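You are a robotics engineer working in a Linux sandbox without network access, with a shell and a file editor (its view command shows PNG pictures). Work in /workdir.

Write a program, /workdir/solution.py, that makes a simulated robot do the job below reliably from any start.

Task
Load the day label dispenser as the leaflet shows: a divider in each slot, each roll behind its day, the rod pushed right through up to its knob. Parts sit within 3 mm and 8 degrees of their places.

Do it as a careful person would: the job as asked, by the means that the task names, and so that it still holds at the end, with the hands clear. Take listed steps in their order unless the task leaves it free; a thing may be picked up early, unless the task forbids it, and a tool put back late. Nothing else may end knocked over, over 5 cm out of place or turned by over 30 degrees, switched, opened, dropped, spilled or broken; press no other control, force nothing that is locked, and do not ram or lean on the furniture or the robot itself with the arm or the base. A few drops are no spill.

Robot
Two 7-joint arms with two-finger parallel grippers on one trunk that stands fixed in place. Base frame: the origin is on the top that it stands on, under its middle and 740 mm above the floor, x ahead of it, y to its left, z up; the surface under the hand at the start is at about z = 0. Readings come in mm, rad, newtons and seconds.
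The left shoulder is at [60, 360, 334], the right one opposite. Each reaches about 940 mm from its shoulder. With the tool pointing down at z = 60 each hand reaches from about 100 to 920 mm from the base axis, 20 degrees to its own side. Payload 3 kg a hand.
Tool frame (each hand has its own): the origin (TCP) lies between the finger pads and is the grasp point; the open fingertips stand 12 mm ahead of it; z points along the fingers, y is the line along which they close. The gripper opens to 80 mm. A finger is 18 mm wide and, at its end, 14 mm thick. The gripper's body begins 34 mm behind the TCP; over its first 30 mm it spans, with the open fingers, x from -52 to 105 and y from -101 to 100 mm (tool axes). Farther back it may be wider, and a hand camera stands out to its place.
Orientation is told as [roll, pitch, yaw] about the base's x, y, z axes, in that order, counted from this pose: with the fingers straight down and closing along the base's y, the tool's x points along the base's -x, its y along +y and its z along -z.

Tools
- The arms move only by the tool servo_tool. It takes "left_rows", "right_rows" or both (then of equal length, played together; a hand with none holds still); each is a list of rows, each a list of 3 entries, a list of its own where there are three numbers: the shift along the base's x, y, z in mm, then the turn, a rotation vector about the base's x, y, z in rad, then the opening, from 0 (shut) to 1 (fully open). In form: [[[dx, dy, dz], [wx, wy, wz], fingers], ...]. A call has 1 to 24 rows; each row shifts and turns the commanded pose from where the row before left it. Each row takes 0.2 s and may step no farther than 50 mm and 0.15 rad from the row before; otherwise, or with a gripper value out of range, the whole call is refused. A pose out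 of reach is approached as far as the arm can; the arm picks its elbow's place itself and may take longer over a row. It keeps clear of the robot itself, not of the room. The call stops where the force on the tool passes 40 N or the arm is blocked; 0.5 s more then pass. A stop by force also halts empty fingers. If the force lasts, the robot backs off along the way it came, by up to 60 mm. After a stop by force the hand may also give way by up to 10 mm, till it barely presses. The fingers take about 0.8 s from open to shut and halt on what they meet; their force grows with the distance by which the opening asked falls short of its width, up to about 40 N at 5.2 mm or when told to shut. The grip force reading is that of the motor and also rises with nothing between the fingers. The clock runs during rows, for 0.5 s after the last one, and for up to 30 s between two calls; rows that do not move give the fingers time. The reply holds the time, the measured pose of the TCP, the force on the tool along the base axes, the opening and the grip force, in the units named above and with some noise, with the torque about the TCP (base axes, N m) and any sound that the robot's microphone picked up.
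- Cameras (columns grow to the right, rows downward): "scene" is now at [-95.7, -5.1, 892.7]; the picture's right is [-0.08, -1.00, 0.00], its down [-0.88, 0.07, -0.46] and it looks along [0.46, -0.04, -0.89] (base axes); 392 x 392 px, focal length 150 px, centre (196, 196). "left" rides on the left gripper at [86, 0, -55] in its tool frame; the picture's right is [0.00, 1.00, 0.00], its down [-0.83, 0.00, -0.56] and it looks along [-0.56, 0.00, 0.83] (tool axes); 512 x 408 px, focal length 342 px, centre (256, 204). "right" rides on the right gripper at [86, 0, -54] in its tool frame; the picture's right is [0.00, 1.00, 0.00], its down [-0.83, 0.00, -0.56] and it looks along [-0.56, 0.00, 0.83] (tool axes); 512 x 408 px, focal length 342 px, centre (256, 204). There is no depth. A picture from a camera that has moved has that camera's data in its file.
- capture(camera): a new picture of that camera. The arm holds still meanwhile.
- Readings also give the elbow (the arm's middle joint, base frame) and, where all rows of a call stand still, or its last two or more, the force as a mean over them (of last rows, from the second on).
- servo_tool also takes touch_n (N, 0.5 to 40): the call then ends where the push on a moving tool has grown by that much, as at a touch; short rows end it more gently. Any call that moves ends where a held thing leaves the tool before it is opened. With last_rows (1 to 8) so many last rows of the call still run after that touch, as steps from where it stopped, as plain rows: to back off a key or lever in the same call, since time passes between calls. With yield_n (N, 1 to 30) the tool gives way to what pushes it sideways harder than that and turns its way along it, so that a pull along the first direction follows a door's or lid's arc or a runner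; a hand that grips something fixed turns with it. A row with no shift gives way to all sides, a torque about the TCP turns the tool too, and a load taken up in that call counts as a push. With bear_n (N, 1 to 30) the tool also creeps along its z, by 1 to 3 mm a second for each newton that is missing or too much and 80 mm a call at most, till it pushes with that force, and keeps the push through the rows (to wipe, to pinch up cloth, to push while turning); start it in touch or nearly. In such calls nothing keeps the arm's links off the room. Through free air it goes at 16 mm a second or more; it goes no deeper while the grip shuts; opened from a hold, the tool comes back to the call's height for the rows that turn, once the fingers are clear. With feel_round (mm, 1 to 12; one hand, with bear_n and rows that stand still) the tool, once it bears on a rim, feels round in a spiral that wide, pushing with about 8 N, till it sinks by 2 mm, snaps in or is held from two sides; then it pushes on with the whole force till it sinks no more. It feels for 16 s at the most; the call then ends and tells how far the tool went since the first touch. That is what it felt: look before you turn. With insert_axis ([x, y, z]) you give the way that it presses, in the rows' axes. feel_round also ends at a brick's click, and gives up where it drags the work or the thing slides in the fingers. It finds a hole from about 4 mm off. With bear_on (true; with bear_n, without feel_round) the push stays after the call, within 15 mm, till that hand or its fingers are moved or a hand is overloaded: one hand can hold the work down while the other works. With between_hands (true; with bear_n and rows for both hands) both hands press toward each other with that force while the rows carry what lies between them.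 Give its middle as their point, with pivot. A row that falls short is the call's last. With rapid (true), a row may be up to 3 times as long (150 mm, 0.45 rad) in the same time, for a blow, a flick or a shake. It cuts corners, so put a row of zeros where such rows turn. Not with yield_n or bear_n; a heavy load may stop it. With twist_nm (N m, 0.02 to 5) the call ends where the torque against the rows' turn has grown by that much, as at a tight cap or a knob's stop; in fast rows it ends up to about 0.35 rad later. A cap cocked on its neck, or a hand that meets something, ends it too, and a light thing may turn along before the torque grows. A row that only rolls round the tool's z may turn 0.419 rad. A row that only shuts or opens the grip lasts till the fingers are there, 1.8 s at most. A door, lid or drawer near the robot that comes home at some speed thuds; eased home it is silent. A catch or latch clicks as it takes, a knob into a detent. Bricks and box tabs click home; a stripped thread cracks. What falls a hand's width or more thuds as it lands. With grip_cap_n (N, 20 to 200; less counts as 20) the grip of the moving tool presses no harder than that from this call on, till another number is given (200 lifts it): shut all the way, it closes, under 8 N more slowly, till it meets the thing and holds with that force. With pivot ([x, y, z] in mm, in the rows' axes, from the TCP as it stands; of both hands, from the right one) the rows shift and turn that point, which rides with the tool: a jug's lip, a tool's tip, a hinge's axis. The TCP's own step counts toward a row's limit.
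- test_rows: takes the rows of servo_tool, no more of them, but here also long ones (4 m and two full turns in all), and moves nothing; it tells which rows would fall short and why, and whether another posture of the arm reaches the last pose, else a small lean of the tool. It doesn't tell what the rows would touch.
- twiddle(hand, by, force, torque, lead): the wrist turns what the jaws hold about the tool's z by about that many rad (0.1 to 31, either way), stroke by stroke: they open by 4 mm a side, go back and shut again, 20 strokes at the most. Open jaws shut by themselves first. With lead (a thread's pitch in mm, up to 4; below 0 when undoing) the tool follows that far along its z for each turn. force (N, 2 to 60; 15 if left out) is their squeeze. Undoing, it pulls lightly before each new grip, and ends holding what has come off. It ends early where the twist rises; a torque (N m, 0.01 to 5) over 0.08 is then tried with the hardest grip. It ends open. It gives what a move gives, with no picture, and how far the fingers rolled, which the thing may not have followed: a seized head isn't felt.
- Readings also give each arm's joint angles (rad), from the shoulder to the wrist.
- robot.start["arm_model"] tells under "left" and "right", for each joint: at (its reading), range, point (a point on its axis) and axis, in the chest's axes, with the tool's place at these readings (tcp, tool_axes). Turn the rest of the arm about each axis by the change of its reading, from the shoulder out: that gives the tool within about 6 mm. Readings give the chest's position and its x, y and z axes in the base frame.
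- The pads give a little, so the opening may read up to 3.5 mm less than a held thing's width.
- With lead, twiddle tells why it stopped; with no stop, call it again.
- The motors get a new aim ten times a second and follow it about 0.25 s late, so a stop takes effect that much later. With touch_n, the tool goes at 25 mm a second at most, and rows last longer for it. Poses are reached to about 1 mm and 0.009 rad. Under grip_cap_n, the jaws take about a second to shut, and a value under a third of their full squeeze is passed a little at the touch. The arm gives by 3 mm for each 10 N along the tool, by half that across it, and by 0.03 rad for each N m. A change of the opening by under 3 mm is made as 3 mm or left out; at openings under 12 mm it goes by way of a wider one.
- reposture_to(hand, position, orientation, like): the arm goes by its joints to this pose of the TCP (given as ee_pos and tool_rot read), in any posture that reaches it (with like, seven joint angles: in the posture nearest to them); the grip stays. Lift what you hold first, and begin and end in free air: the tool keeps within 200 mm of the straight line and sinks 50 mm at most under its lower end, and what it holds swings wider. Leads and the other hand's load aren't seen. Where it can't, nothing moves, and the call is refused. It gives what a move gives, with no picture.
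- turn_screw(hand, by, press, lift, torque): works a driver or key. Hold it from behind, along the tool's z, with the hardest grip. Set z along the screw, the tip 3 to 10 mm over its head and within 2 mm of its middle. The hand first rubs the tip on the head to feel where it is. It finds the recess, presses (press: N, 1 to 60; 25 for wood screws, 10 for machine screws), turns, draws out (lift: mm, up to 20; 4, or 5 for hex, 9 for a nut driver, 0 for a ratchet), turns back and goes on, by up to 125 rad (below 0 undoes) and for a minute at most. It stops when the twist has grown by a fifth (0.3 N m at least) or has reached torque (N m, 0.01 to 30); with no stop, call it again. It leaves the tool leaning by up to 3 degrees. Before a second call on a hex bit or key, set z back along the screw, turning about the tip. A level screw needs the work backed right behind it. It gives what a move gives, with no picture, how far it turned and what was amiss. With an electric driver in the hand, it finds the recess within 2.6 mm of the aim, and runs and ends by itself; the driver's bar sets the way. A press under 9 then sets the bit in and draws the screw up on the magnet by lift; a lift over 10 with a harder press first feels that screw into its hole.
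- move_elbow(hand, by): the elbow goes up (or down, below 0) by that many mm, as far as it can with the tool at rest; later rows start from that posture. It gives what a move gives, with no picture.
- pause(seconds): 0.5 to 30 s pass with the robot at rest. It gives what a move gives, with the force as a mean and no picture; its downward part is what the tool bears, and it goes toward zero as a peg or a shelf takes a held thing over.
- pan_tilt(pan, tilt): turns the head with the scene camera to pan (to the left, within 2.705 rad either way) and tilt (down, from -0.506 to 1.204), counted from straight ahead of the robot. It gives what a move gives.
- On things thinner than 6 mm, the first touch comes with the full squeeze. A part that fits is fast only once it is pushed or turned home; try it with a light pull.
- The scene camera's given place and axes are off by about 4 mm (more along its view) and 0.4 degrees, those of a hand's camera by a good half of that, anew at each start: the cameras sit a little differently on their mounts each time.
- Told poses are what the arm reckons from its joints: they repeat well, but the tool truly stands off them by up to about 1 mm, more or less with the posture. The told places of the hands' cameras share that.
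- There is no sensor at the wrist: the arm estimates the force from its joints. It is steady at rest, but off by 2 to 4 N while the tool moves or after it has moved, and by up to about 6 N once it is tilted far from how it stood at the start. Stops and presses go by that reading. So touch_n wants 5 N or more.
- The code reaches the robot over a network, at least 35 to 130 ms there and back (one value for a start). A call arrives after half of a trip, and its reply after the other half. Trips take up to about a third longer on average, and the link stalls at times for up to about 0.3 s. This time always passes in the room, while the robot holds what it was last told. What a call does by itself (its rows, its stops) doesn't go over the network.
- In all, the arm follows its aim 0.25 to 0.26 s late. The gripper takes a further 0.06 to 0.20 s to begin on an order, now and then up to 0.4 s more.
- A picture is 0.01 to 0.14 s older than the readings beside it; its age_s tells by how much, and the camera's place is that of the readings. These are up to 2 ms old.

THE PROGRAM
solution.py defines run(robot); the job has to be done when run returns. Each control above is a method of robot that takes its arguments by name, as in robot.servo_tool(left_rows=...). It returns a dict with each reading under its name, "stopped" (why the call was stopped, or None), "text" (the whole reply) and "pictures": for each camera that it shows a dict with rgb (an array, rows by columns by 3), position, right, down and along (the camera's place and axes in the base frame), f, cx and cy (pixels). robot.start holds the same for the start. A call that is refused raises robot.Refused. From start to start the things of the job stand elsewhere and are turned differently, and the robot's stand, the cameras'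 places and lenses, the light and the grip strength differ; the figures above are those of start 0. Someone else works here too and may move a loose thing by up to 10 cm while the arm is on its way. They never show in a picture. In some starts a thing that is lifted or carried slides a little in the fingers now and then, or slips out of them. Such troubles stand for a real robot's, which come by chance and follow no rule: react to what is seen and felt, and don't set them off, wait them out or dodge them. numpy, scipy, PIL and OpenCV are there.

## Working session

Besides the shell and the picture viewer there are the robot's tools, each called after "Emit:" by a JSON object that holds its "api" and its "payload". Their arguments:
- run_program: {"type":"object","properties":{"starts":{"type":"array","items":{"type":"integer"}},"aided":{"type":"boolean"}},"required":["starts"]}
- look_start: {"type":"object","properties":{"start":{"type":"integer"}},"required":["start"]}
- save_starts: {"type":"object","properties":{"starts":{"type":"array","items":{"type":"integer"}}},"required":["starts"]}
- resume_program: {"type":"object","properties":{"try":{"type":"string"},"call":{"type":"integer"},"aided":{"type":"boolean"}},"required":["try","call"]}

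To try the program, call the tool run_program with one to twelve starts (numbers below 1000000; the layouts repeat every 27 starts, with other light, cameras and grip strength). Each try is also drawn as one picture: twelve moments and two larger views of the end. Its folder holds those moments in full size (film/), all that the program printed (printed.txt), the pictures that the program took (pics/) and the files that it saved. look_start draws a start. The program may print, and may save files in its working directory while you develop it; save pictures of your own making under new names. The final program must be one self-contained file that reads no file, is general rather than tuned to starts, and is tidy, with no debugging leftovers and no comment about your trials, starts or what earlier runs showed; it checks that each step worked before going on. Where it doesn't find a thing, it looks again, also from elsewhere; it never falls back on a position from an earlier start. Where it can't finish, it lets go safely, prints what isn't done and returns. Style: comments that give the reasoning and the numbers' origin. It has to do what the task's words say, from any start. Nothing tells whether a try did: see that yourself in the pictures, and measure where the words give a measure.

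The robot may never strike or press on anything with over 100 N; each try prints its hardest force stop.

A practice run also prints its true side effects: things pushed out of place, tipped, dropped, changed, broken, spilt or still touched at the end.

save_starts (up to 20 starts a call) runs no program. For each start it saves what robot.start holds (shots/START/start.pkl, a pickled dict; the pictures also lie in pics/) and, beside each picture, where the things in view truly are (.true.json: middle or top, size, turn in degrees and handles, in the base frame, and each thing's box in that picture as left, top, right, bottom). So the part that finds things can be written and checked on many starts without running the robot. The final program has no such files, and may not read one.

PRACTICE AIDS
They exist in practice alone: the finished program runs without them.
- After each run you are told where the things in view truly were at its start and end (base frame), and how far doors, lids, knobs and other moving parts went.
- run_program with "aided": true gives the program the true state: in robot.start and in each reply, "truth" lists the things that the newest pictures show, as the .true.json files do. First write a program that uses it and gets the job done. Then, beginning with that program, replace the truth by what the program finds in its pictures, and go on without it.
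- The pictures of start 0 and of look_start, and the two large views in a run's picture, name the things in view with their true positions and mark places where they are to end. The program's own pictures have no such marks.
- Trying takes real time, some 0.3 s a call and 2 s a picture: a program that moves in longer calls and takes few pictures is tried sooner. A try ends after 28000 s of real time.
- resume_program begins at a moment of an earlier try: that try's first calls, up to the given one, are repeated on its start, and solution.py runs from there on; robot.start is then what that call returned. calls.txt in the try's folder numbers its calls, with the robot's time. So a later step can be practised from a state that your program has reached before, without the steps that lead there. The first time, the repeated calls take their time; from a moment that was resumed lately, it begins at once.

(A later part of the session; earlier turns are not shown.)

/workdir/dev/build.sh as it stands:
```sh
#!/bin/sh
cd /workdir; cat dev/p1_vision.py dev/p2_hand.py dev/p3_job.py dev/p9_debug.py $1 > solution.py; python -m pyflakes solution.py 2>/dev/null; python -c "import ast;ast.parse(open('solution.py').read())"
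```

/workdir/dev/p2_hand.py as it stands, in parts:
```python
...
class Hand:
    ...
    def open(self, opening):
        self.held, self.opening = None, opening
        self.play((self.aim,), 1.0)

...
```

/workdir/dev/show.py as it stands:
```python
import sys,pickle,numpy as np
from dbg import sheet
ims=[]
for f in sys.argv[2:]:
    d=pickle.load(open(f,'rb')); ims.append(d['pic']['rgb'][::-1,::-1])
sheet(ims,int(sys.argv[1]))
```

```bash
cd /workdir/dev; echo 'OFF = 2.0' > e_q.py; sh build.sh dev/e_q.py
```

```text
(no output)
```

Emit:
{"api": "run_program", "payload": {"starts": [17,18], "aided": true}}

```text
start 17: the program ran to its end; ended at 521 s after 480 calls; force stops 1, the hardest at 42 N; side effects: dots rod is still touched; picture: runs/017_start17/film.png
truly, at the start (base frame, mm): day label dispenser middle [344.0, -88.0, 33.0], turned -105.0 degrees; monday label roll middle [357.0, 198.0, 31.0], turned -90.0 degrees; tuesday label roll middle [232.0, 186.0, 31.0], turned -90.0 degrees; wednesday label roll middle [232.0, 302.0, 31.0], turned -90.0 degrees; thursday label roll middle [357.0, 136.0, 31.0], turned -90.0 degrees; friday label roll middle [232.0, 244.0, 31.0], turned -90.0 degrees; saturday label roll middle [355.0, 277.0, 31.0], turned 52.0 degrees; sunday label roll middle [232.0, 128.0, 31.0], turned -90.0 degrees; roll divider middle [232.0, -295.0, 36.0], turned -90.0 degrees; roll divider middle [232.0, -345.0, 36.0], turned -90.0 degrees; roll divider middle [232.0, -395.0, 36.0], turned -90.0 degrees; roll divider middle [347.0, -295.0, 36.0], turned -90.0 degrees; roll divider middle [347.0, -345.0, 36.0], turned -90.0 degrees; roll divider middle [347.0, -395.0, 36.0], turned -90.0 degrees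; dispenser rod middle [327.0, -470.0, 18.0], turned 180.0 degrees; day label leaflet middle [597.0, -90.0, 133.0], turned -90.0 degrees
truly, at the end (base frame, mm): day label dispenser middle [523.0, 50.0, 99.0], turned -138.0 degrees; tuesday label roll middle [563.0, 54.0, 13.0], turned 144.0 degrees; wednesday label roll middle [549.0, 16.0, 27.0], turned -114.0 degrees; thursday label roll middle [531.0, -18.0, 27.0], turned -75.0 degrees; friday label roll middle [481.0, -44.0, 27.0], turned -106.0 degrees; saturday label roll middle [489.0, -19.0, 96.0], turned 44.0 degrees; sunday label roll middle [462.0, -30.0, 121.0], turned -143.0 degrees; roll divider middle [514.0, 32.0, 95.0], turned -136.0 degrees; roll divider middle [491.0, 13.0, 108.0], turned -136.0 degrees; roll divider middle [473.0, -20.0, 118.0], turned -143.0 degrees; roll divider middle [558.0, 74.0, 71.0], turned -137.0 degrees; roll divider middle [535.0, 54.0, 83.0], turned -137.0 degrees; dispenser rod middle [392.0, -49.0, 178.0], turned -164.0 degrees; day label leaflet middle [642.0, -93.0, 133.0], turned -109.0 degrees; white roll tray middle [328.0, 264.0, 6.0], turned -84.0 degrees; black divider tray middle [321.0, -393.0, 10.0], turned -89.0 degrees
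Trying again: the roll doesn't sit in its bay
Trying again: the Sunday roll is nowhere to be seen
Trying again: the rod doesn't go in
Trying again: the right hand didn't get where it was sent
Trying again: the part slipped out of the fingers
Trying again: the part slipped out of the fingers
Trying again: the right hand didn't get where it was sent
Trying again: the right hand didn't get where it was sent
Not done: a step failed six times over

start 18: the program ran to its end; ended at 473 s after 463 calls; force stops 0; side effects: none; picture: runs/017_start18/film.png
truly, at the start (base frame, mm): day label dispenser middle [358.0, -74.0, 33.0], turned -88.0 degrees; monday label roll middle [357.0, 198.0, 31.0], turned -90.0 degrees; tuesday label roll middle [232.0, 186.0, 31.0], turned -90.0 degrees; wednesday label roll middle [234.0, 313.0, 31.0], turned -18.0 degrees; thursday label roll middle [357.0, 136.0, 31.0], turned -90.0 degrees; friday label roll middle [232.0, 244.0, 31.0], turned -90.0 degrees; saturday label roll middle [357.0, 260.0, 31.0], turned -90.0 degrees; sunday label roll middle [232.0, 128.0, 31.0], turned -90.0 degrees; roll divider middle [232.0, -295.0, 36.0], turned -90.0 degrees; roll divider middle [232.0, -345.0, 36.0], turned -90.0 degrees; roll divider middle [347.0, -345.0, 36.0], turned -90.0 degrees; roll divider middle [347.0, -395.0, 36.0], turned -90.0 degrees; dispenser rod middle [339.0, -518.0, 17.0], turned 160.0 degrees; day label leaflet middle [597.0, -90.0, 133.0], turned -90.0 degrees; black divider tray middle [327.0, -395.0, 10.0], turned -90.0 degrees; white roll tray middle [327.0, 215.0, 6.0], turned -90.0 degrees
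truly, at the end (base frame, mm): day label dispenser middle [358.0, -74.0, 33.0], turned -88.0 degrees; monday label roll middle [366.0, 27.0, 45.0], turned -88.0 degrees; tuesday label roll middle [367.0, -8.0, 45.0], turned -88.0 degrees; wednesday label roll middle [367.0, -40.0, 45.0], turned -88.0 degrees; thursday label roll middle [368.0, -73.0, 45.0], turned -88.0 degrees; friday label roll middle [365.0, -107.0, 45.0], turned -88.0 degrees; saturday label roll middle [371.0, -139.0, 45.0], turned -88.0 degrees; sunday label roll middle [372.0, -172.0, 45.0], turned -88.0 degrees; roll divider middle [369.0, -123.0, 37.0], turned -88.0 degrees; roll divider middle [369.0, -156.0, 37.0], turned -88.0 degrees; roll divider middle [366.0, -57.0, 37.0], turned -88.0 degrees; roll divider middle [366.0, -90.0, 37.0], turned -88.0 degrees; dispenser rod middle [339.0, -518.0, 17.0], turned 160.0 degrees; black divider tray middle [327.0, -394.0, 10.0], turned -90.0 degrees; white roll tray middle [327.0, 215.0, 6.0], turned -90.0 degrees
Trying again: the fingers missed the rod
Trying again: the fingers missed the rod
Trying again: the fingers missed the rod
Trying again: the fingers missed the rod
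Trying again: the fingers missed the rod
Trying again: the fingers missed the rod
Not done: a step failed six times over
```

```bash
cd /workdir/runs; grep -v "dispenser <" 017_start17/log.txt | cut -c1-190 | head -150
```

```text
[14 15s] inspect divider <[ 231.22 -344.91   47.67] [  0.     0.   179.65]> 0.69
[15 15s] take right faces <[ 231.22 -344.91   59.67] [  -0.45 -148.49   -0.13]> 14.22
[17 22s] felt 0.69
[22 28s] held <[0.52 0.6  0.  ] [-0.  -0.   0.1]> 0.92
[24 32s]    ! ['stopped in row 9 (right hand): the force on the tool changed by as much as was asked; the '] [0.3, 0.4, 1.0] [372.9, -9.3, 60.7]
[25 33s]    ! ['stopped in row 1 (right hand): the force on the tool changed by as much as was asked; the '] [-1.2, 1.5, 0.5] [373.0, -9.5, 60.7]
[25 33s] divider in 0 0 3.79
[31 38s] slot 0 <[-0.21  0.01  1.25] [-1.09  0.24 -0.  ]> 0.67
[40 45s] inspect divider <[ 346.55 -344.66   47.02] [  0.62  -1.21 179.78]> 0.77
[41 45s] take right faces <[ 346.64 -344.82   59.02] [   0.   -148.09   -1.08]> 14.29
[43 50s] felt 0.92
[48 56s] held <[0.66 0.07 0.  ] [-0.    0.    0.19]> 0.92
[50 60s]    ! ['stopped in row 9 (right hand): the force on the tool changed by as much as was asked; the '] [-1.7, 1.6, 0.2] [365.2, -41.0, 59.2]
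[51 60s] divider in 1 0 3.12
[57 66s] slot 1 <[-0.29 -0.57  1.2 ] [-1.94  1.18  0.  ]> 0.59
[66 73s] inspect divider <[ 346.32 -394.54   46.77] [ 0.    0.   -0.42]> 0.68
[67 73s] take right faces <[ 346.32 -394.54   58.77] [  -0.55 -148.49   -0.15]> 23.15
[69 78s] felt 0.68
[74 84s] held <[0.44 0.22 0.  ] [ 0.    0.   -0.03]> 0.92
[76 88s]    ! ['stopped in row 9 (right hand): the force on the tool changed by as much as was asked; the '] [-0.6, 1.9, 1.1] [355.3, -73.4, 59.8]
[76 88s] divider in 2 0 2.93
[82 93s] slot 2 <[-0.34  0.18  1.14] [-0.23  0.3   0.  ]> 0.74
[91 100s] inspect divider <[ 231.46 -294.33   47.42] [ 0.    0.   -0.18]> 0.68
[92 100s] take right faces <[ 231.46 -294.33   59.42] [  -0.24 -148.49   -0.07]> 24.41
[94 105s] felt 1.11
[99 110s] held <[0.68 0.89 0.  ] [-0.    0.    0.39]> 0.92
[101 113s]    ! ['stopped in row 6 (right hand): the force on the tool changed by as much as was asked; the '] [-1.6, 0.9, -2.7] [345.9, -105.0, 83.0]
[102 115s]    ! ['stopped in row 6 (right hand): the force on the tool changed by as much as was asked; the '] [0.0, 0.3, 0.9] [346.2, -104.9, 59.9]
[103 116s]    ! ['stopped in row 1 (right hand): the force on the tool changed by as much as was asked; the '] [-0.8, -0.8, 0.3] [346.3, -105.0, 59.8]
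[103 116s] divider in 3 0 3.42
[109 121s] slot 3 <[-0.26 -0.29  1.17] [-1.23  0.87  0.  ]> 0.70
[118 128s] inspect divider <[ 231.41 -394.04   47.68] [  0.49  -1.22 179.7 ]> 0.80
[119 128s] take right faces <[ 231.48 -394.21   59.68] [  -0.1  -148.17   -1.11]> 48.71
[121 132s] felt 1.50
[126 138s] held <[ 0.39 -0.78  0.  ] [ 0.    0.   -0.11]> 0.92
[128 141s]    ! ['stopped in row 5 (right hand): the force on the tool changed by as much as was asked; the '] [-0.8, 2.3, -0.1] [336.3, -136.8, 84.5]
[129 143s]    ! ['stopped in row 6 (right hand): the force on the tool changed by as much as was asked; the '] [-0.2, 0.7, 0.5] [337.8, -136.7, 60.8]
[130 144s]    ! ['stopped in row 1 (right hand): the force on the tool changed by as much as was asked; the '] [-0.4, 1.5, 0.5] [338.0, -137.0, 60.6]
[130 144s] divider in 4 0 4.19
[136 149s] slot 4 <[0.09 0.37 1.11] [ 0.14  0.35 -0.  ]> 0.67
[145 156s] inspect divider <[ 346.27 -294.35   47.41] [ 0.65  0.28 -0.32]> 0.79
[146 156s] take right faces <[ 346.33 -294.49   59.41] [  -0.17 -148.2    -0.95]> 36.91
[148 161s] felt 1.11
[153 166s] held <[0.99 0.03 0.  ] [ 0.   -0.   -0.05]> 0.91
[155 168s]    ! ['stopped in row 5 (right hand): the force on the tool changed by as much as was asked; the '] [-1.5, 0.3, 0.8] [328.2, -168.9, 83.0]
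[156 170s]    ! ['stopped in row 6 (right hand): the force on the tool changed by as much as was asked; the '] [-0.3, 0.6, 0.1] [328.8, -168.7, 59.6]
[157 172s]    ! ['stopped in row 1 (right hand): the force on the tool changed by as much as was asked; the '] [0.1, 1.4, -0.3] [329.1, -168.6, 59.5]
[157 172s] divider in 5 0 3.81
[163 177s] slot 5 <[ 0.08 -0.1   1.64] [-1.    1.14  0.  ]> 0.60
[173 186s] inspect Monday roll <[358.69 198.43  31.68] [  0.     0.   179.93]> 0.90
[174 186s] take left faces <[370.71 198.41  52.46] [  -0.1  -149.94   -0.03]> 8.27
[176 191s] felt 1.16
[182 196s] held <[-2.75 -1.    0.58] [0. 0. 0.]> 0.84
[184 200s] roll in 0 0.10 1.01
[188 203s] bay 0 <[-1.8  -0.56  0.  ] [0.   0.   0.07]> 0.76
[197 210s] inspect Tuesday roll <[233.62 186.47  31.72] [ 0.    0.   -0.06]> 0.95
[198 210s] take left faces <[245.64 186.46  52.49] [  -0.08 -149.94   -0.02]> 6.56
[200 214s] felt 0.54
[206 220s] held <[-2.52 -0.08  0.56] [0. 0. 0.]> 0.84
[208 223s] roll in 1 0.10 3.83
[212 227s] bay 1 <[0.75 0.16 0.  ] [0.   0.   0.76]> 0.67
[221 234s] inspect Wednesday roll <[233.74 302.38  32.37] [ 0.    0.   -0.12]> 0.96
[222 234s] take left faces <[245.76 302.36  53.14] [  -0.16 -149.94   -0.04]> 6.79
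[224 239s] felt 1.16
[230 246s] held <[-2.52 -0.83 -0.31] [0. 0. 0.]> 0.84
[232 249s]    ! ['stopped in row 9 (left hand): the force on the tool changed by as much as was asked; the c'] [0.2, 0.8, 1.5] [367.7, -60.1, 84.0]
[233 250s] roll in 2 0.10 3.39
[237 254s] bay 2 <[1.02 0.27 0.  ] [ 0.    0.   -0.25]> 0.83
[246 262s] inspect Thursday roll <[358.84 136.39  32.52] [ 0.    0.   -0.07]> 0.95
[247 262s] take left faces <[370.86 136.38  53.29] [  -0.1  -149.94   -0.03]> 10.98
[249 266s] felt 1.93
[255 271s] held <[-0.51  1.48  1.31] [0. 0. 0.]> 0.55
[257 275s]    ! ['stopped in row 9 (left hand): the force on the tool changed by as much as was asked; the c'] [1.6, 1.4, 0.6] [354.6, -89.4, 85.0]
[258 276s]    ! ['stopped in row 1 (left hand): the force on the tool changed by as much as was asked; the c'] [1.0, 1.1, 3.0] [354.2, -89.9, 85.0]
[258 276s] roll in 3 0.10 4.61
[262 280s] bay 3 <[1.35 1.5  0.  ] [ 0.    0.   -0.05]> 0.64
[272 297s] bay 3 <[1.29 0.01 0.  ] [ 0.    0.   -0.04]> 0.79
[281 304s] inspect Friday roll <[233.84 244.41  32.44] [ 0.    0.   -0.12]> 0.89
[282 304s] take left faces <[245.86 244.39  53.21] [  -0.16 -149.94   -0.04]> 33.41
[284 308s] felt 2.44
[290 314s]    off left [ 0.1  0.8 -2.4] [ 0.003  0.005 -0.001]
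[290 314s] held <[-2.21  0.39 -0.38] [0. 0. 0.]> 0.78
[292 318s] roll in 4 0.10 3.65
[296 322s] bay 4 <[1.05 0.03 0.  ] [0.   0.   0.12]> 0.77
[305 329s] inspect Saturday roll <[357.03 277.88  32.61] [  0.     0.   -38.37]> 0.71
[306 329s] take left faces <[366.45 270.42  53.39] [ -49.65 -142.68  -13.32]> 46.49
[308 334s] felt 0.45
[314 341s] held <[-0.36 -0.   -0.3 ] [0. 0. 0.]> 0.72
[316 344s]    ! ['stopped in row 9 (left hand): the force on the tool changed by as much as was asked; the c'] [3.0, 0.8, 1.5] [338.6, -154.8, 84.7]
[317 346s]    ! ['stopped in row 1 (left hand): the force on the tool changed by as much as was asked; the c'] [0.6, 1.0, 1.7] [339.1, -154.4, 84.8]
[317 346s] roll in 5 0.10 4.46
[321 349s] bay 5 <[1.49 0.24 0.  ] [0.   0.   0.04]> 0.62
[330 357s] inspect Sunday roll <[233.89 128.46  32.16] [ 0.    0.   -0.06]> 0.93
[331 357s] take left faces <[245.91 128.45  52.94] [  -0.08 -149.94   -0.02]> 46.04
[333 361s] felt 0.91
[339 367s] held <[-2.42  0.25  0.13] [0. 0. 0.]> 0.79
[341 370s] roll in 6 0.10 4.35
[345 375s] bay 6 <[1.37 0.53 0.  ] [ 0.    0.   -0.08]> 0.51
[345 375s] TROUBLE the roll doesn't sit in its bay
[349 378s] bay 6 <[1.36 0.55 0.  ] [ 0.    0.   -0.12]> 0.50
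[365 391s] inspect Sunday roll None 0.00
[399 424s] TROUBLE the Sunday roll is nowhere to be seen
[403 428s] bay 6 <[0.91 0.57 0.  ] [ 0.    0.   -0.04]> 0.69
[405 429s] bay 6 <[1.18 0.61 0.  ] [0.   0.   0.11]> 0.73
[410 433s] rod guess <[ 464.28 -468.83   18.  ] [ -0.  -0. -90.]> 7.27
[414 436s] rod <[ 465.75 -469.88   19.11] [  0.16  -0.16 -90.2 ]> 7.98 0.70
[416 436s] rod plan 0.00 1 0.00 -0.00
[425 456s] held rod <[-0.   -0.01  0.  ] [-0.67  0.   -0.  ]> <[0.07 2.73 0.14] [-0.08  0.    0.11]> 8.04 0.87
[430 461s] held rod <[-0.   -0.03 -2.  ] [-1. -0.  0.]> <[-0.29 -0.01  0.02] [0.11 0.   0.12]> 8.45 0.88
[433 466s] rod in 118.22
[433 466s] TROUBLE the rod doesn't go in
[437 475s] TROUBLE the right hand didn't get where it was sent
[441 478s] dispenser None 0.00
[443 479s]    ! ['heard: thud, thud', 'stopped in row 6 (right hand): the held thing left the tool; the commanded pose is now the'] [-2.5, 0.0, -0.8] [375.2, -60.5, 342.5]
[443 479s] TROUBLE the part slipped out of the fingers
[447 483s] dispenser None 0.00
[461 497s]    off right [-1.3 -1.7  0.1] [-0.002 -0.003 -0.003]
[461 497s] rod guess <[377.18 -33.78  18.  ] [  0.   -0.  -64.5]> 4.14
[465 501s] rod <[380.9  -48.97  34.59] [  3.76  -2.56 -68.28]> 3.54 0.68
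[467 501s] rod plan 0.00 1 0.00 0.38
[472 511s]    ! ['stopped in row 9 (right hand): the held thing left the tool; the commanded pose is now the'] [-1.7, 0.0, -0.7] [354.9, -169.8, 111.6]
[472 511s] TROUBLE the part slipped out of the fingers
[475 516s]    ! ['stops so far: 1, the hardest at 42 N', 'stopped in row 14 (right hand): the force on the tool passed its limit at 42 N (the readin'] [-6.3, 5.2, 1.5] [376.8, -79.2, 169.3]
[475 516s] TROUBLE the right hand didn't get where it was sent
[476 517s]    ! ['stops so far: 1, the hardest at 42 N'] [2.2, 0.7, 0.8] [398.8, 469.5, 299.8]
[477 518s]    ! ['stops so far: 1, the hardest at 42 N'] [-6.1, 6.7, 0.1] [377.2, -79.6, 168.6]
[478 520s]    ! ['stops so far: 2, the hardest at 42 N', 'stopped in row 6 (right hand): the arm was blocked (hand on something outside); the comman'] [-10.1, 2.9, 3.9] [367.2, -45.1, 184.3]
[478 520s] TROUBLE the right hand didn't get where it was sent
[479 520s]    ! ['stops so far: 2, the hardest at 42 N'] [1.4, 2.2, -0.1] [398.6, 469.8, 299.8]
[480 521s]    ! ['stops so far: 2, the hardest at 42 N'] [-7.7, 3.5, 2.4] [368.1, -45.7, 184.2]
[480 521s]   TRUE day label dispenser [-8.9 -0.  99. ] 0.00 92
[480 521s]   TRUE monday label roll [ 5.0187 85.6987 48.    ] -3.00 67
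[480 521s]   TRUE tuesday label roll [14.8926 32.4023 13.    ] 282.00 90
[480 521s]   TRUE wednesday label roll [33.7643 -3.4287 27.    ] 24.00 108
[480 521s]   TRUE thursday label roll [ 46.9869 -39.5557  27.    ] 63.00 108
[480 521s]   TRUE friday label roll [ 32.8521 -94.1104  27.    ] 32.00 36
[480 521s]   TRUE saturday label roll [ 19.6266 -71.4369  96.    ] 182.00 121
[480 521s]   TRUE sunday label roll [  9.7346 -98.8623 121.    ] -5.00 84
[480 521s]   TRUE roll divider [ -1.5456 -18.7327  95.    ] 2.00 96
[480 521s]   TRUE roll divider [-4.2011 72.4701 58.    ] 1.00 96
[480 521s]   TRUE roll divider [ -2.8158 -48.5385 108.    ] 2.00 94
[480 521s]   TRUE roll divider [  8.9205 -83.3273 118.    ] -5.00 102
[480 521s]   TRUE roll divider [-3.3159 42.0692 71.    ] 1.00 96
[480 521s]   TRUE roll divider [-3.843  11.5943 83.    ] 1.00 96
[480 521s]   TRUE dispenser rod [ -22.9848 -163.5959  178.    ] -26.00 68
```

```bash
cd /workdir/runs; grep -v "dispenser <" 017_start18/log.txt | cut -c1-190 | grep -E "slot|bay|take|test|rod|!|TROUBLE|divider in" | head -90
```

```text
[15 14s] take right faces <[ 231.78 -295.06   58.72] [   0.15 -148.51   -0.98]> 13.93
[24 28s]    ! ['stopped in row 9 (right hand): the force on the tool changed by as much as was asked; the '] [0.9, -0.7, 3.5] [363.4, 9.2, 59.4]
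[25 29s]    ! ['stopped in row 1 (right hand): the force on the tool changed by as much as was asked; the '] [0.6, -1.2, 3.5] [363.4, 9.3, 59.4]
[25 29s] divider in 0 0 3.75
[31 35s] slot 0 <[0.01 0.13 1.44] [ 0.01 -0.24 -0.  ]> 0.71
[41 43s] take right faces <[ 231.77 -344.86   58.5 ] [   0.09 -148.49    0.03]> 14.51
[50 57s]    ! ['stopped in row 9 (right hand): the force on the tool changed by as much as was asked; the '] [-0.4, -1.8, 2.4] [364.2, -24.0, 59.0]
[51 58s]    ! ['stopped in row 1 (right hand): the force on the tool changed by as much as was asked; the '] [-1.1, -2.5, 2.4] [364.2, -23.9, 59.0]
[51 58s] divider in 1 0 3.37
[57 63s] slot 1 <[-0.   -0.05  1.4 ] [-1.09 -0.57  0.  ]> 0.71
[67 70s] take right faces <[ 346.69 -344.82   57.97] [  -0.08 -148.49   -0.02]> 14.07
[76 84s]    ! ['stopped in row 9 (right hand): the force on the tool changed by as much as was asked; the '] [0.9, -2.1, 4.0] [364.7, -57.3, 58.8]
[76 84s] divider in 2 0 2.84
[82 89s] slot 2 <[-0.51 -0.03  1.61] [ 0.15 -1.43  0.  ]> 0.66
[92 96s] take right faces <[ 347.02 -394.87   58.72] [  -0.15 -148.49   -0.04]> 22.70
[101 110s]    ! ['stopped in row 9 (right hand): the force on the tool changed by as much as was asked; the '] [0.5, -0.9, 3.0] [365.2, -89.8, 58.4]
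[102 111s]    ! ['stopped in row 1 (right hand): the force on the tool changed by as much as was asked; the '] [0.8, -1.1, 2.3] [365.3, -90.0, 58.4]
[102 111s] divider in 3 0 4.09
[108 116s] slot 3 <[-0.34 -0.22  1.62] [-1.2   0.52 -0.  ]> 0.69
[118 122s] take right faces <[ 231.83 -394.77   57.92] [   0.26 -148.48   -1.  ]> 46.81
[127 137s] divider in 4 0 3.10
[133 142s] slot 4 <[ 0.65 -0.31  1.42] [-1.34 -0.21  0.  ]> 0.69
[143 149s] take right faces <[ 346.93 -294.72   58.56] [   0.02 -148.51   -1.23]> 13.01
[152 162s]    ! ['stopped in row 9 (right hand): the force on the tool changed by as much as was asked; the '] [0.1, -1.4, 2.9] [369.9, -155.1, 60.1]
[153 163s]    ! ['stopped in row 1 (right hand): the force on the tool changed by as much as was asked; the '] [0.0, -0.6, 1.9] [370.0, -155.2, 60.1]
[153 163s] divider in 5 0 3.78
[159 167s] slot 5 <[ 0.39 -0.34  1.97] [-0.92  0.04  0.  ]> 0.64
[170 176s] take left faces <[369.23 198.18  52.99] [   0.11 -149.94    0.03]> 7.90
[184 192s] bay 0 <[ 1.04 -0.23  0.  ] [0.   0.   0.24]> 0.65
[194 198s] take left faces <[244.35 186.18  53.24] [   0.25 -149.94    0.07]> 8.04
[204 211s]    ! ['stopped in row 9 (left hand): the force on the tool changed by as much as was asked; the c'] [0.3, -1.9, 2.2] [368.2, -7.6, 84.3]
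[205 212s]    ! ['stopped in row 1 (left hand): the force on the tool changed by as much as was asked; the c'] [-0.1, -1.4, 1.8] [368.2, -7.5, 84.1]
[209 216s] bay 1 <[1.14 0.08 0.  ] [0.   0.   0.11]> 0.75
[219 223s]    test left hand would fall short: row 3, 4, 5 (row 3: joint 4 at its end (1 is at the shoulder); short by 42.0 mm and 0.0 rad; no clear posture reaches the 
[220 223s]    test left hand would fall short: row 4, 5, 6 (row 4: the arm would meet the robot's body; short by 9.0 mm and 0.0 rad; no clear posture reaches the last po
[221 223s]    test left hand would fall short: row 2, 3, 4, 5 (row 2: the arm would meet the robot's body; short by 10.0 mm and 0.244 rad; no clear posture reaches the l
[222 223s]    test left hand would fall short: row 2, 3, 4, 5 (row 2: joint 4 at its end (1 is at the shoulder); short by 9.0 mm and 0.332 rad; no clear posture reaches 
[223 223s]    test left hand would fall short: row 2, 3, 4, 5 (row 2: joint 2, 4 at its end (1 is at the shoulder); short by 8.0 mm and 0.314 rad; no clear posture reach
[224 223s]    test left hand would fall short: row 4, 5, 6 (row 4: joint 2, 4 at its end (1 is at the shoulder); short by 55.0 mm and 0.0 rad; no clear posture reaches t
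[225 223s]    test left hand would fall short: row 4, 5, 6 (row 4: joint 2, 4 at its end (1 is at the shoulder); short by 54.0 mm and 0.0 rad; no clear posture reaches t
[226 223s]    test left hand would fall short: row 3, 4, 5, 6 (row 3: joint 2, 4 at its end (1 is at the shoulder); short by 5.0 mm and 0.279 rad; no clear posture reach
[227 223s]    test left hand would fall short: row 3, 4, 5, 6 (row 3: the arm would meet the robot's body; short by 8.0 mm and 0.419 rad; no clear posture reaches the la
[228 223s]    test left hand would fall short: row 3, 4, 5, 6 (row 3: the arm would meet the robot's body; short by 11.0 mm and 0.384 rad; no clear posture reaches the l
[229 223s]    test left hand would fall short: row 4, 5, 6 (row 4: joint 4 at its end (1 is at the shoulder); short by 35.0 mm and 0.0 rad; no clear posture reaches the 
[230 223s]    test left hand would fall short: row 1, 2, 3, 4 (row 1: joint 4 at its end (1 is at the shoulder); short by 13.0 mm and 0.122 rad; no clear posture reaches
[231 223s] take left tread <[236.54 313.44  38.96] [ -27.8  -154.74   16.2 ]> 4.31
[241 240s]    ! ['stopped in row 12 (left hand): the force on the tool changed by as much as was asked; the '] [0.2, 1.8, 1.2] [365.3, -42.4, 53.4]
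[246 248s] bay 2 <[ 0.28 -2.11  0.  ] [0. 0. 0.]> 0.83
[256 264s] bay 2 <[ 0.87 -0.28  0.  ] [0.   0.   0.16]> 0.85
[266 271s] take left faces <[369.53 136.04  53.47] [   0.32 -149.94    0.09]> 18.82
[280 288s] bay 3 <[0.99 0.49 0.  ] [0.   0.   0.25]> 0.55
[290 295s] take left faces <[244.32 244.06  53.16] [   0.21 -149.94    0.06]> 34.44
[304 312s] bay 4 <[ 0.13 -0.61  0.  ] [0.   0.   0.27]> 0.71
[314 319s] take left faces <[369.21 260.25  53.14] [   0.19 -149.94    0.05]> 46.24
[328 337s] bay 5 <[ 1.34 -0.19  0.  ] [0.  0.  0.1]> 0.71
[338 344s] take left faces <[244.03 128.17  52.87] [   0.17 -149.94    0.05]> 37.97
[348 357s]    ! ['stopped in row 9 (left hand): the force on the tool changed by as much as was asked; the c'] [-0.4, -2.1, 1.0] [374.3, -172.0, 84.2]
[353 362s] bay 6 <[ 1.37 -0.06  0.  ] [ 0.    0.   -0.07]> 0.63
[360 372s] rod guess <[ 471.42 -563.87   18.  ] [  -0.    -0.  -109.5]> 6.83
[364 374s] rod <[ 471.56 -566.78   18.67] [   0.43   -0.6  -110.12]> 6.84 0.75
[366 374s] rod plan 0.00 1 0.00 -0.35
[368 379s]    ! ['stopped in row 6 (right hand): the force on the tool changed by as much as was asked; the '] [0.0, -0.7, 1.3] [310.1, -507.3, 24.0]
[369 380s]    ! ['stopped in row 2 (right hand): the force on the tool changed by as much as was asked; the '] [0.0, -0.9, 0.8] [310.0, -507.4, 24.0]
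[371 383s] TROUBLE the fingers missed the rod
[378 390s] rod guess <[ 471.36 -563.66   18.  ] [  -0.    -0.  -109.5]> 6.98
[382 392s] rod <[ 471.43 -566.71   19.43] [   0.49   -0.69 -110.1 ]> 6.87 0.78
[384 392s] rod plan 0.00 1 0.00 -0.35
[386 397s]    ! ['stopped in row 6 (right hand): the force on the tool changed by as much as was asked; the '] [-0.3, -0.8, 2.4] [310.1, -507.3, 24.2]
[387 398s]    ! ['stopped in row 2 (right hand): the force on the tool changed by as much as was asked; the '] [-0.1, -1.9, 1.9] [310.3, -507.4, 24.2]
[389 400s] TROUBLE the fingers missed the rod
[396 407s] rod guess <[ 471.52 -563.71   18.  ] [  -0.    -0.  -109.5]> 6.81
[400 410s] rod <[ 471.16 -566.62   19.91] [   0.61   -0.86 -110.14]> 6.73 0.71
[402 410s] rod plan 0.00 1 0.00 -0.35
[404 415s]    ! ['stopped in row 6 (right hand): the force on the tool changed by as much as was asked; the '] [-1.6, -0.7, 2.3] [309.7, -507.6, 24.3]
[405 416s]    ! ['stopped in row 2 (right hand): the force on the tool changed by as much as was asked; the '] [-1.7, -1.0, 1.8] [309.8, -507.4, 24.2]
[407 418s] TROUBLE the fingers missed the rod
[414 425s] rod guess <[ 471.16 -563.35   18.  ] [  -0.    -0.  -109.5]> 6.81
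[418 428s] rod <[ 471.19 -566.75   19.43] [   0.53   -0.75 -110.14]> 6.80 0.75
[420 428s] rod plan 0.00 1 0.00 -0.35
[422 433s]    ! ['stopped in row 6 (right hand): the force on the tool changed by as much as was asked; the '] [-0.2, -0.5, 1.1] [310.5, -508.3, 24.1]
[423 434s]    ! ['stopped in row 2 (right hand): the force on the tool changed by as much as was asked; the '] [0.0, -0.8, 2.2] [310.6, -508.3, 24.1]
[425 436s] TROUBLE the fingers missed the rod
[432 443s] rod guess <[ 470.73 -563.26   18.  ] [  -0.    -0.  -109.5]> 6.52
[436 446s] rod <[ 471.07 -566.87   19.38] [   0.59   -0.83 -110.16]> 6.70 0.74
[438 446s] rod plan 0.00 1 0.00 -0.35
[440 450s]    ! ['stopped in row 6 (right hand): the force on the tool changed by as much as was asked; the '] [-0.1, -1.2, 2.0] [309.5, -507.6, 24.2]
[441 451s]    ! ['stopped in row 2 (right hand): the force on the tool changed by as much as was asked; the '] [1.6, -1.6, 2.2] [309.7, -507.3, 24.2]
[443 453s] TROUBLE the fingers missed the rod
[450 460s] rod guess <[ 470.82 -563.21   18.  ] [  -0.    -0.  -109.5]> 6.59
[454 463s] rod <[ 471.17 -567.05   20.06] [   0.54   -0.77 -110.17]> 6.71 0.74
```

```bash
cd /workdir/runs; sed -n '413,440p' 017_start17/calls.txt | cut -c1-330; grep TRUE 017_start18/log.txt; grep -E "dispenser <" 017_start18/log.txt | awk 'NR%6==0' | cut -c1-100
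```

```text
413 435.9 s servo_tool
414 436.0 s capture
415 436.2 s test_rows
416 436.3 s test_rows
417 440.0 s servo_tool
418 441.6 s servo_tool
419 442.8 s servo_tool
420 444.0 s servo_tool
421 450.4 s servo_tool
422 454.0 s servo_tool
423 454.1 s capture
424 456.1 s servo_tool
425 456.2 s capture
426 457.3 s servo_tool
427 459.3 s servo_tool
428 459.4 s capture
429 461.4 s servo_tool
430 461.5 s capture
431 462.3 s servo_tool
432 464.9 s servo_tool
433 465.7 s servo_tool
434 466.5 s servo_tool
435 467.3 s servo_tool
436 470.7 s servo_tool
437 475.0 s servo_tool
438 475.8 s servo_tool
439 476.6 s servo_tool
440 477.6 s servo_tool
[463 472s]   TRUE day label dispenser [-8.9  0.  33. ] 0.00 0
[463 472s]   TRUE monday label roll [  2.62   100.6593  45.    ] 0.00 22
[463 472s]   TRUE tuesday label roll [ 2.3979 65.6457 45.    ] 0.00 23
[463 472s]   TRUE wednesday label roll [ 1.2811 33.6652 45.    ] 0.00 18
[463 472s]   TRUE thursday label roll [ 1.1288  0.6504 45.    ] 0.00 36
[463 472s]   TRUE friday label roll [ -3.0559 -33.2242  45.    ] 0.00 36
[463 472s]   TRUE saturday label roll [  1.8236 -65.4141  45.    ] 0.00 20
[463 472s]   TRUE sunday label roll [  1.6713 -98.4289  45.    ] 0.00 22
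[463 472s]   TRUE roll divider [-0.007 82.74  37.   ] 0.00 0
[463 472s]   TRUE roll divider [-0.1593 49.7252 37.    ] 0.00 0
[463 472s]   TRUE roll divider [  0.3832 -49.354   37.    ] 0.00 0
[463 472s]   TRUE roll divider [ -0.7685 -82.3339  37.    ] 0.00 0
[463 472s]   TRUE roll divider [-0.3116 16.7104 37.    ] 0.00 0
[463 472s]   TRUE roll divider [ -1.4633 -16.2694  37.    ] 0.00 0
[463 472s]   TRUE dispenser rod [ -43.3838 -443.0664   17.    ] 248.00 1
[57 63s] dispenser <[365.75 -73.51  -0.85] [0.   0.   1.76]> 1.00
[108 116s] dispenser <[365.64 -73.44  -0.56] [0.   0.   1.71]> 1.00
[159 167s] dispenser <[365.93 -73.52  -0.82] [0.   0.   1.72]> 1.00
[246 248s] dispenser <[366.74 -73.29  -0.43] [0.  0.  1.9]> 1.00
[322 329s] dispenser <[365.92 -73.32  -0.85] [0.   0.   1.82]> 1.00
[393 405s] dispenser <[365.82 -73.39  -0.44] [0.  0.  1.8]> 0.97
```

```bash
cd /workdir/dev; python show.py 2 ../runs/017_start18/v362.pkl ../runs/017_start18/v364.pkl; python -c "
from PIL import Image
i=Image.open('/tmp/a.png'); i.resize((i.width*2,i.height*2),Image.BICUBIC).save('/tmp/a.png')"; sed -n '366,373p' ../runs/017_start18/calls.txt; grep -E "^\[(36[6-9]|37[01]) " ../runs/017_start18/log.txt
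```

```text
366 374.7 s test_rows
367 377.6 s servo_tool
368 379.4 s servo_tool
369 380.4 s servo_tool
370 381.1 s servo_tool
371 382.6 s servo_tool
372 383.3 s servo_tool
373 384.3 s servo_tool
[366 374s] rod plan 0.00 1 0.00 -0.35
[368 379s]    ! ['stopped in row 6 (right hand): the force on the tool changed by as much as was asked; the '] [0.0, -0.7, 1.3] [310.1, -507.3, 24.0]
[369 380s]    ! ['stopped in row 2 (right hand): the force on the tool changed by as much as was asked; the '] [0.0, -0.9, 0.8] [310.0, -507.4, 24.0]
[371 383s] TROUBLE the fingers missed the rod
```

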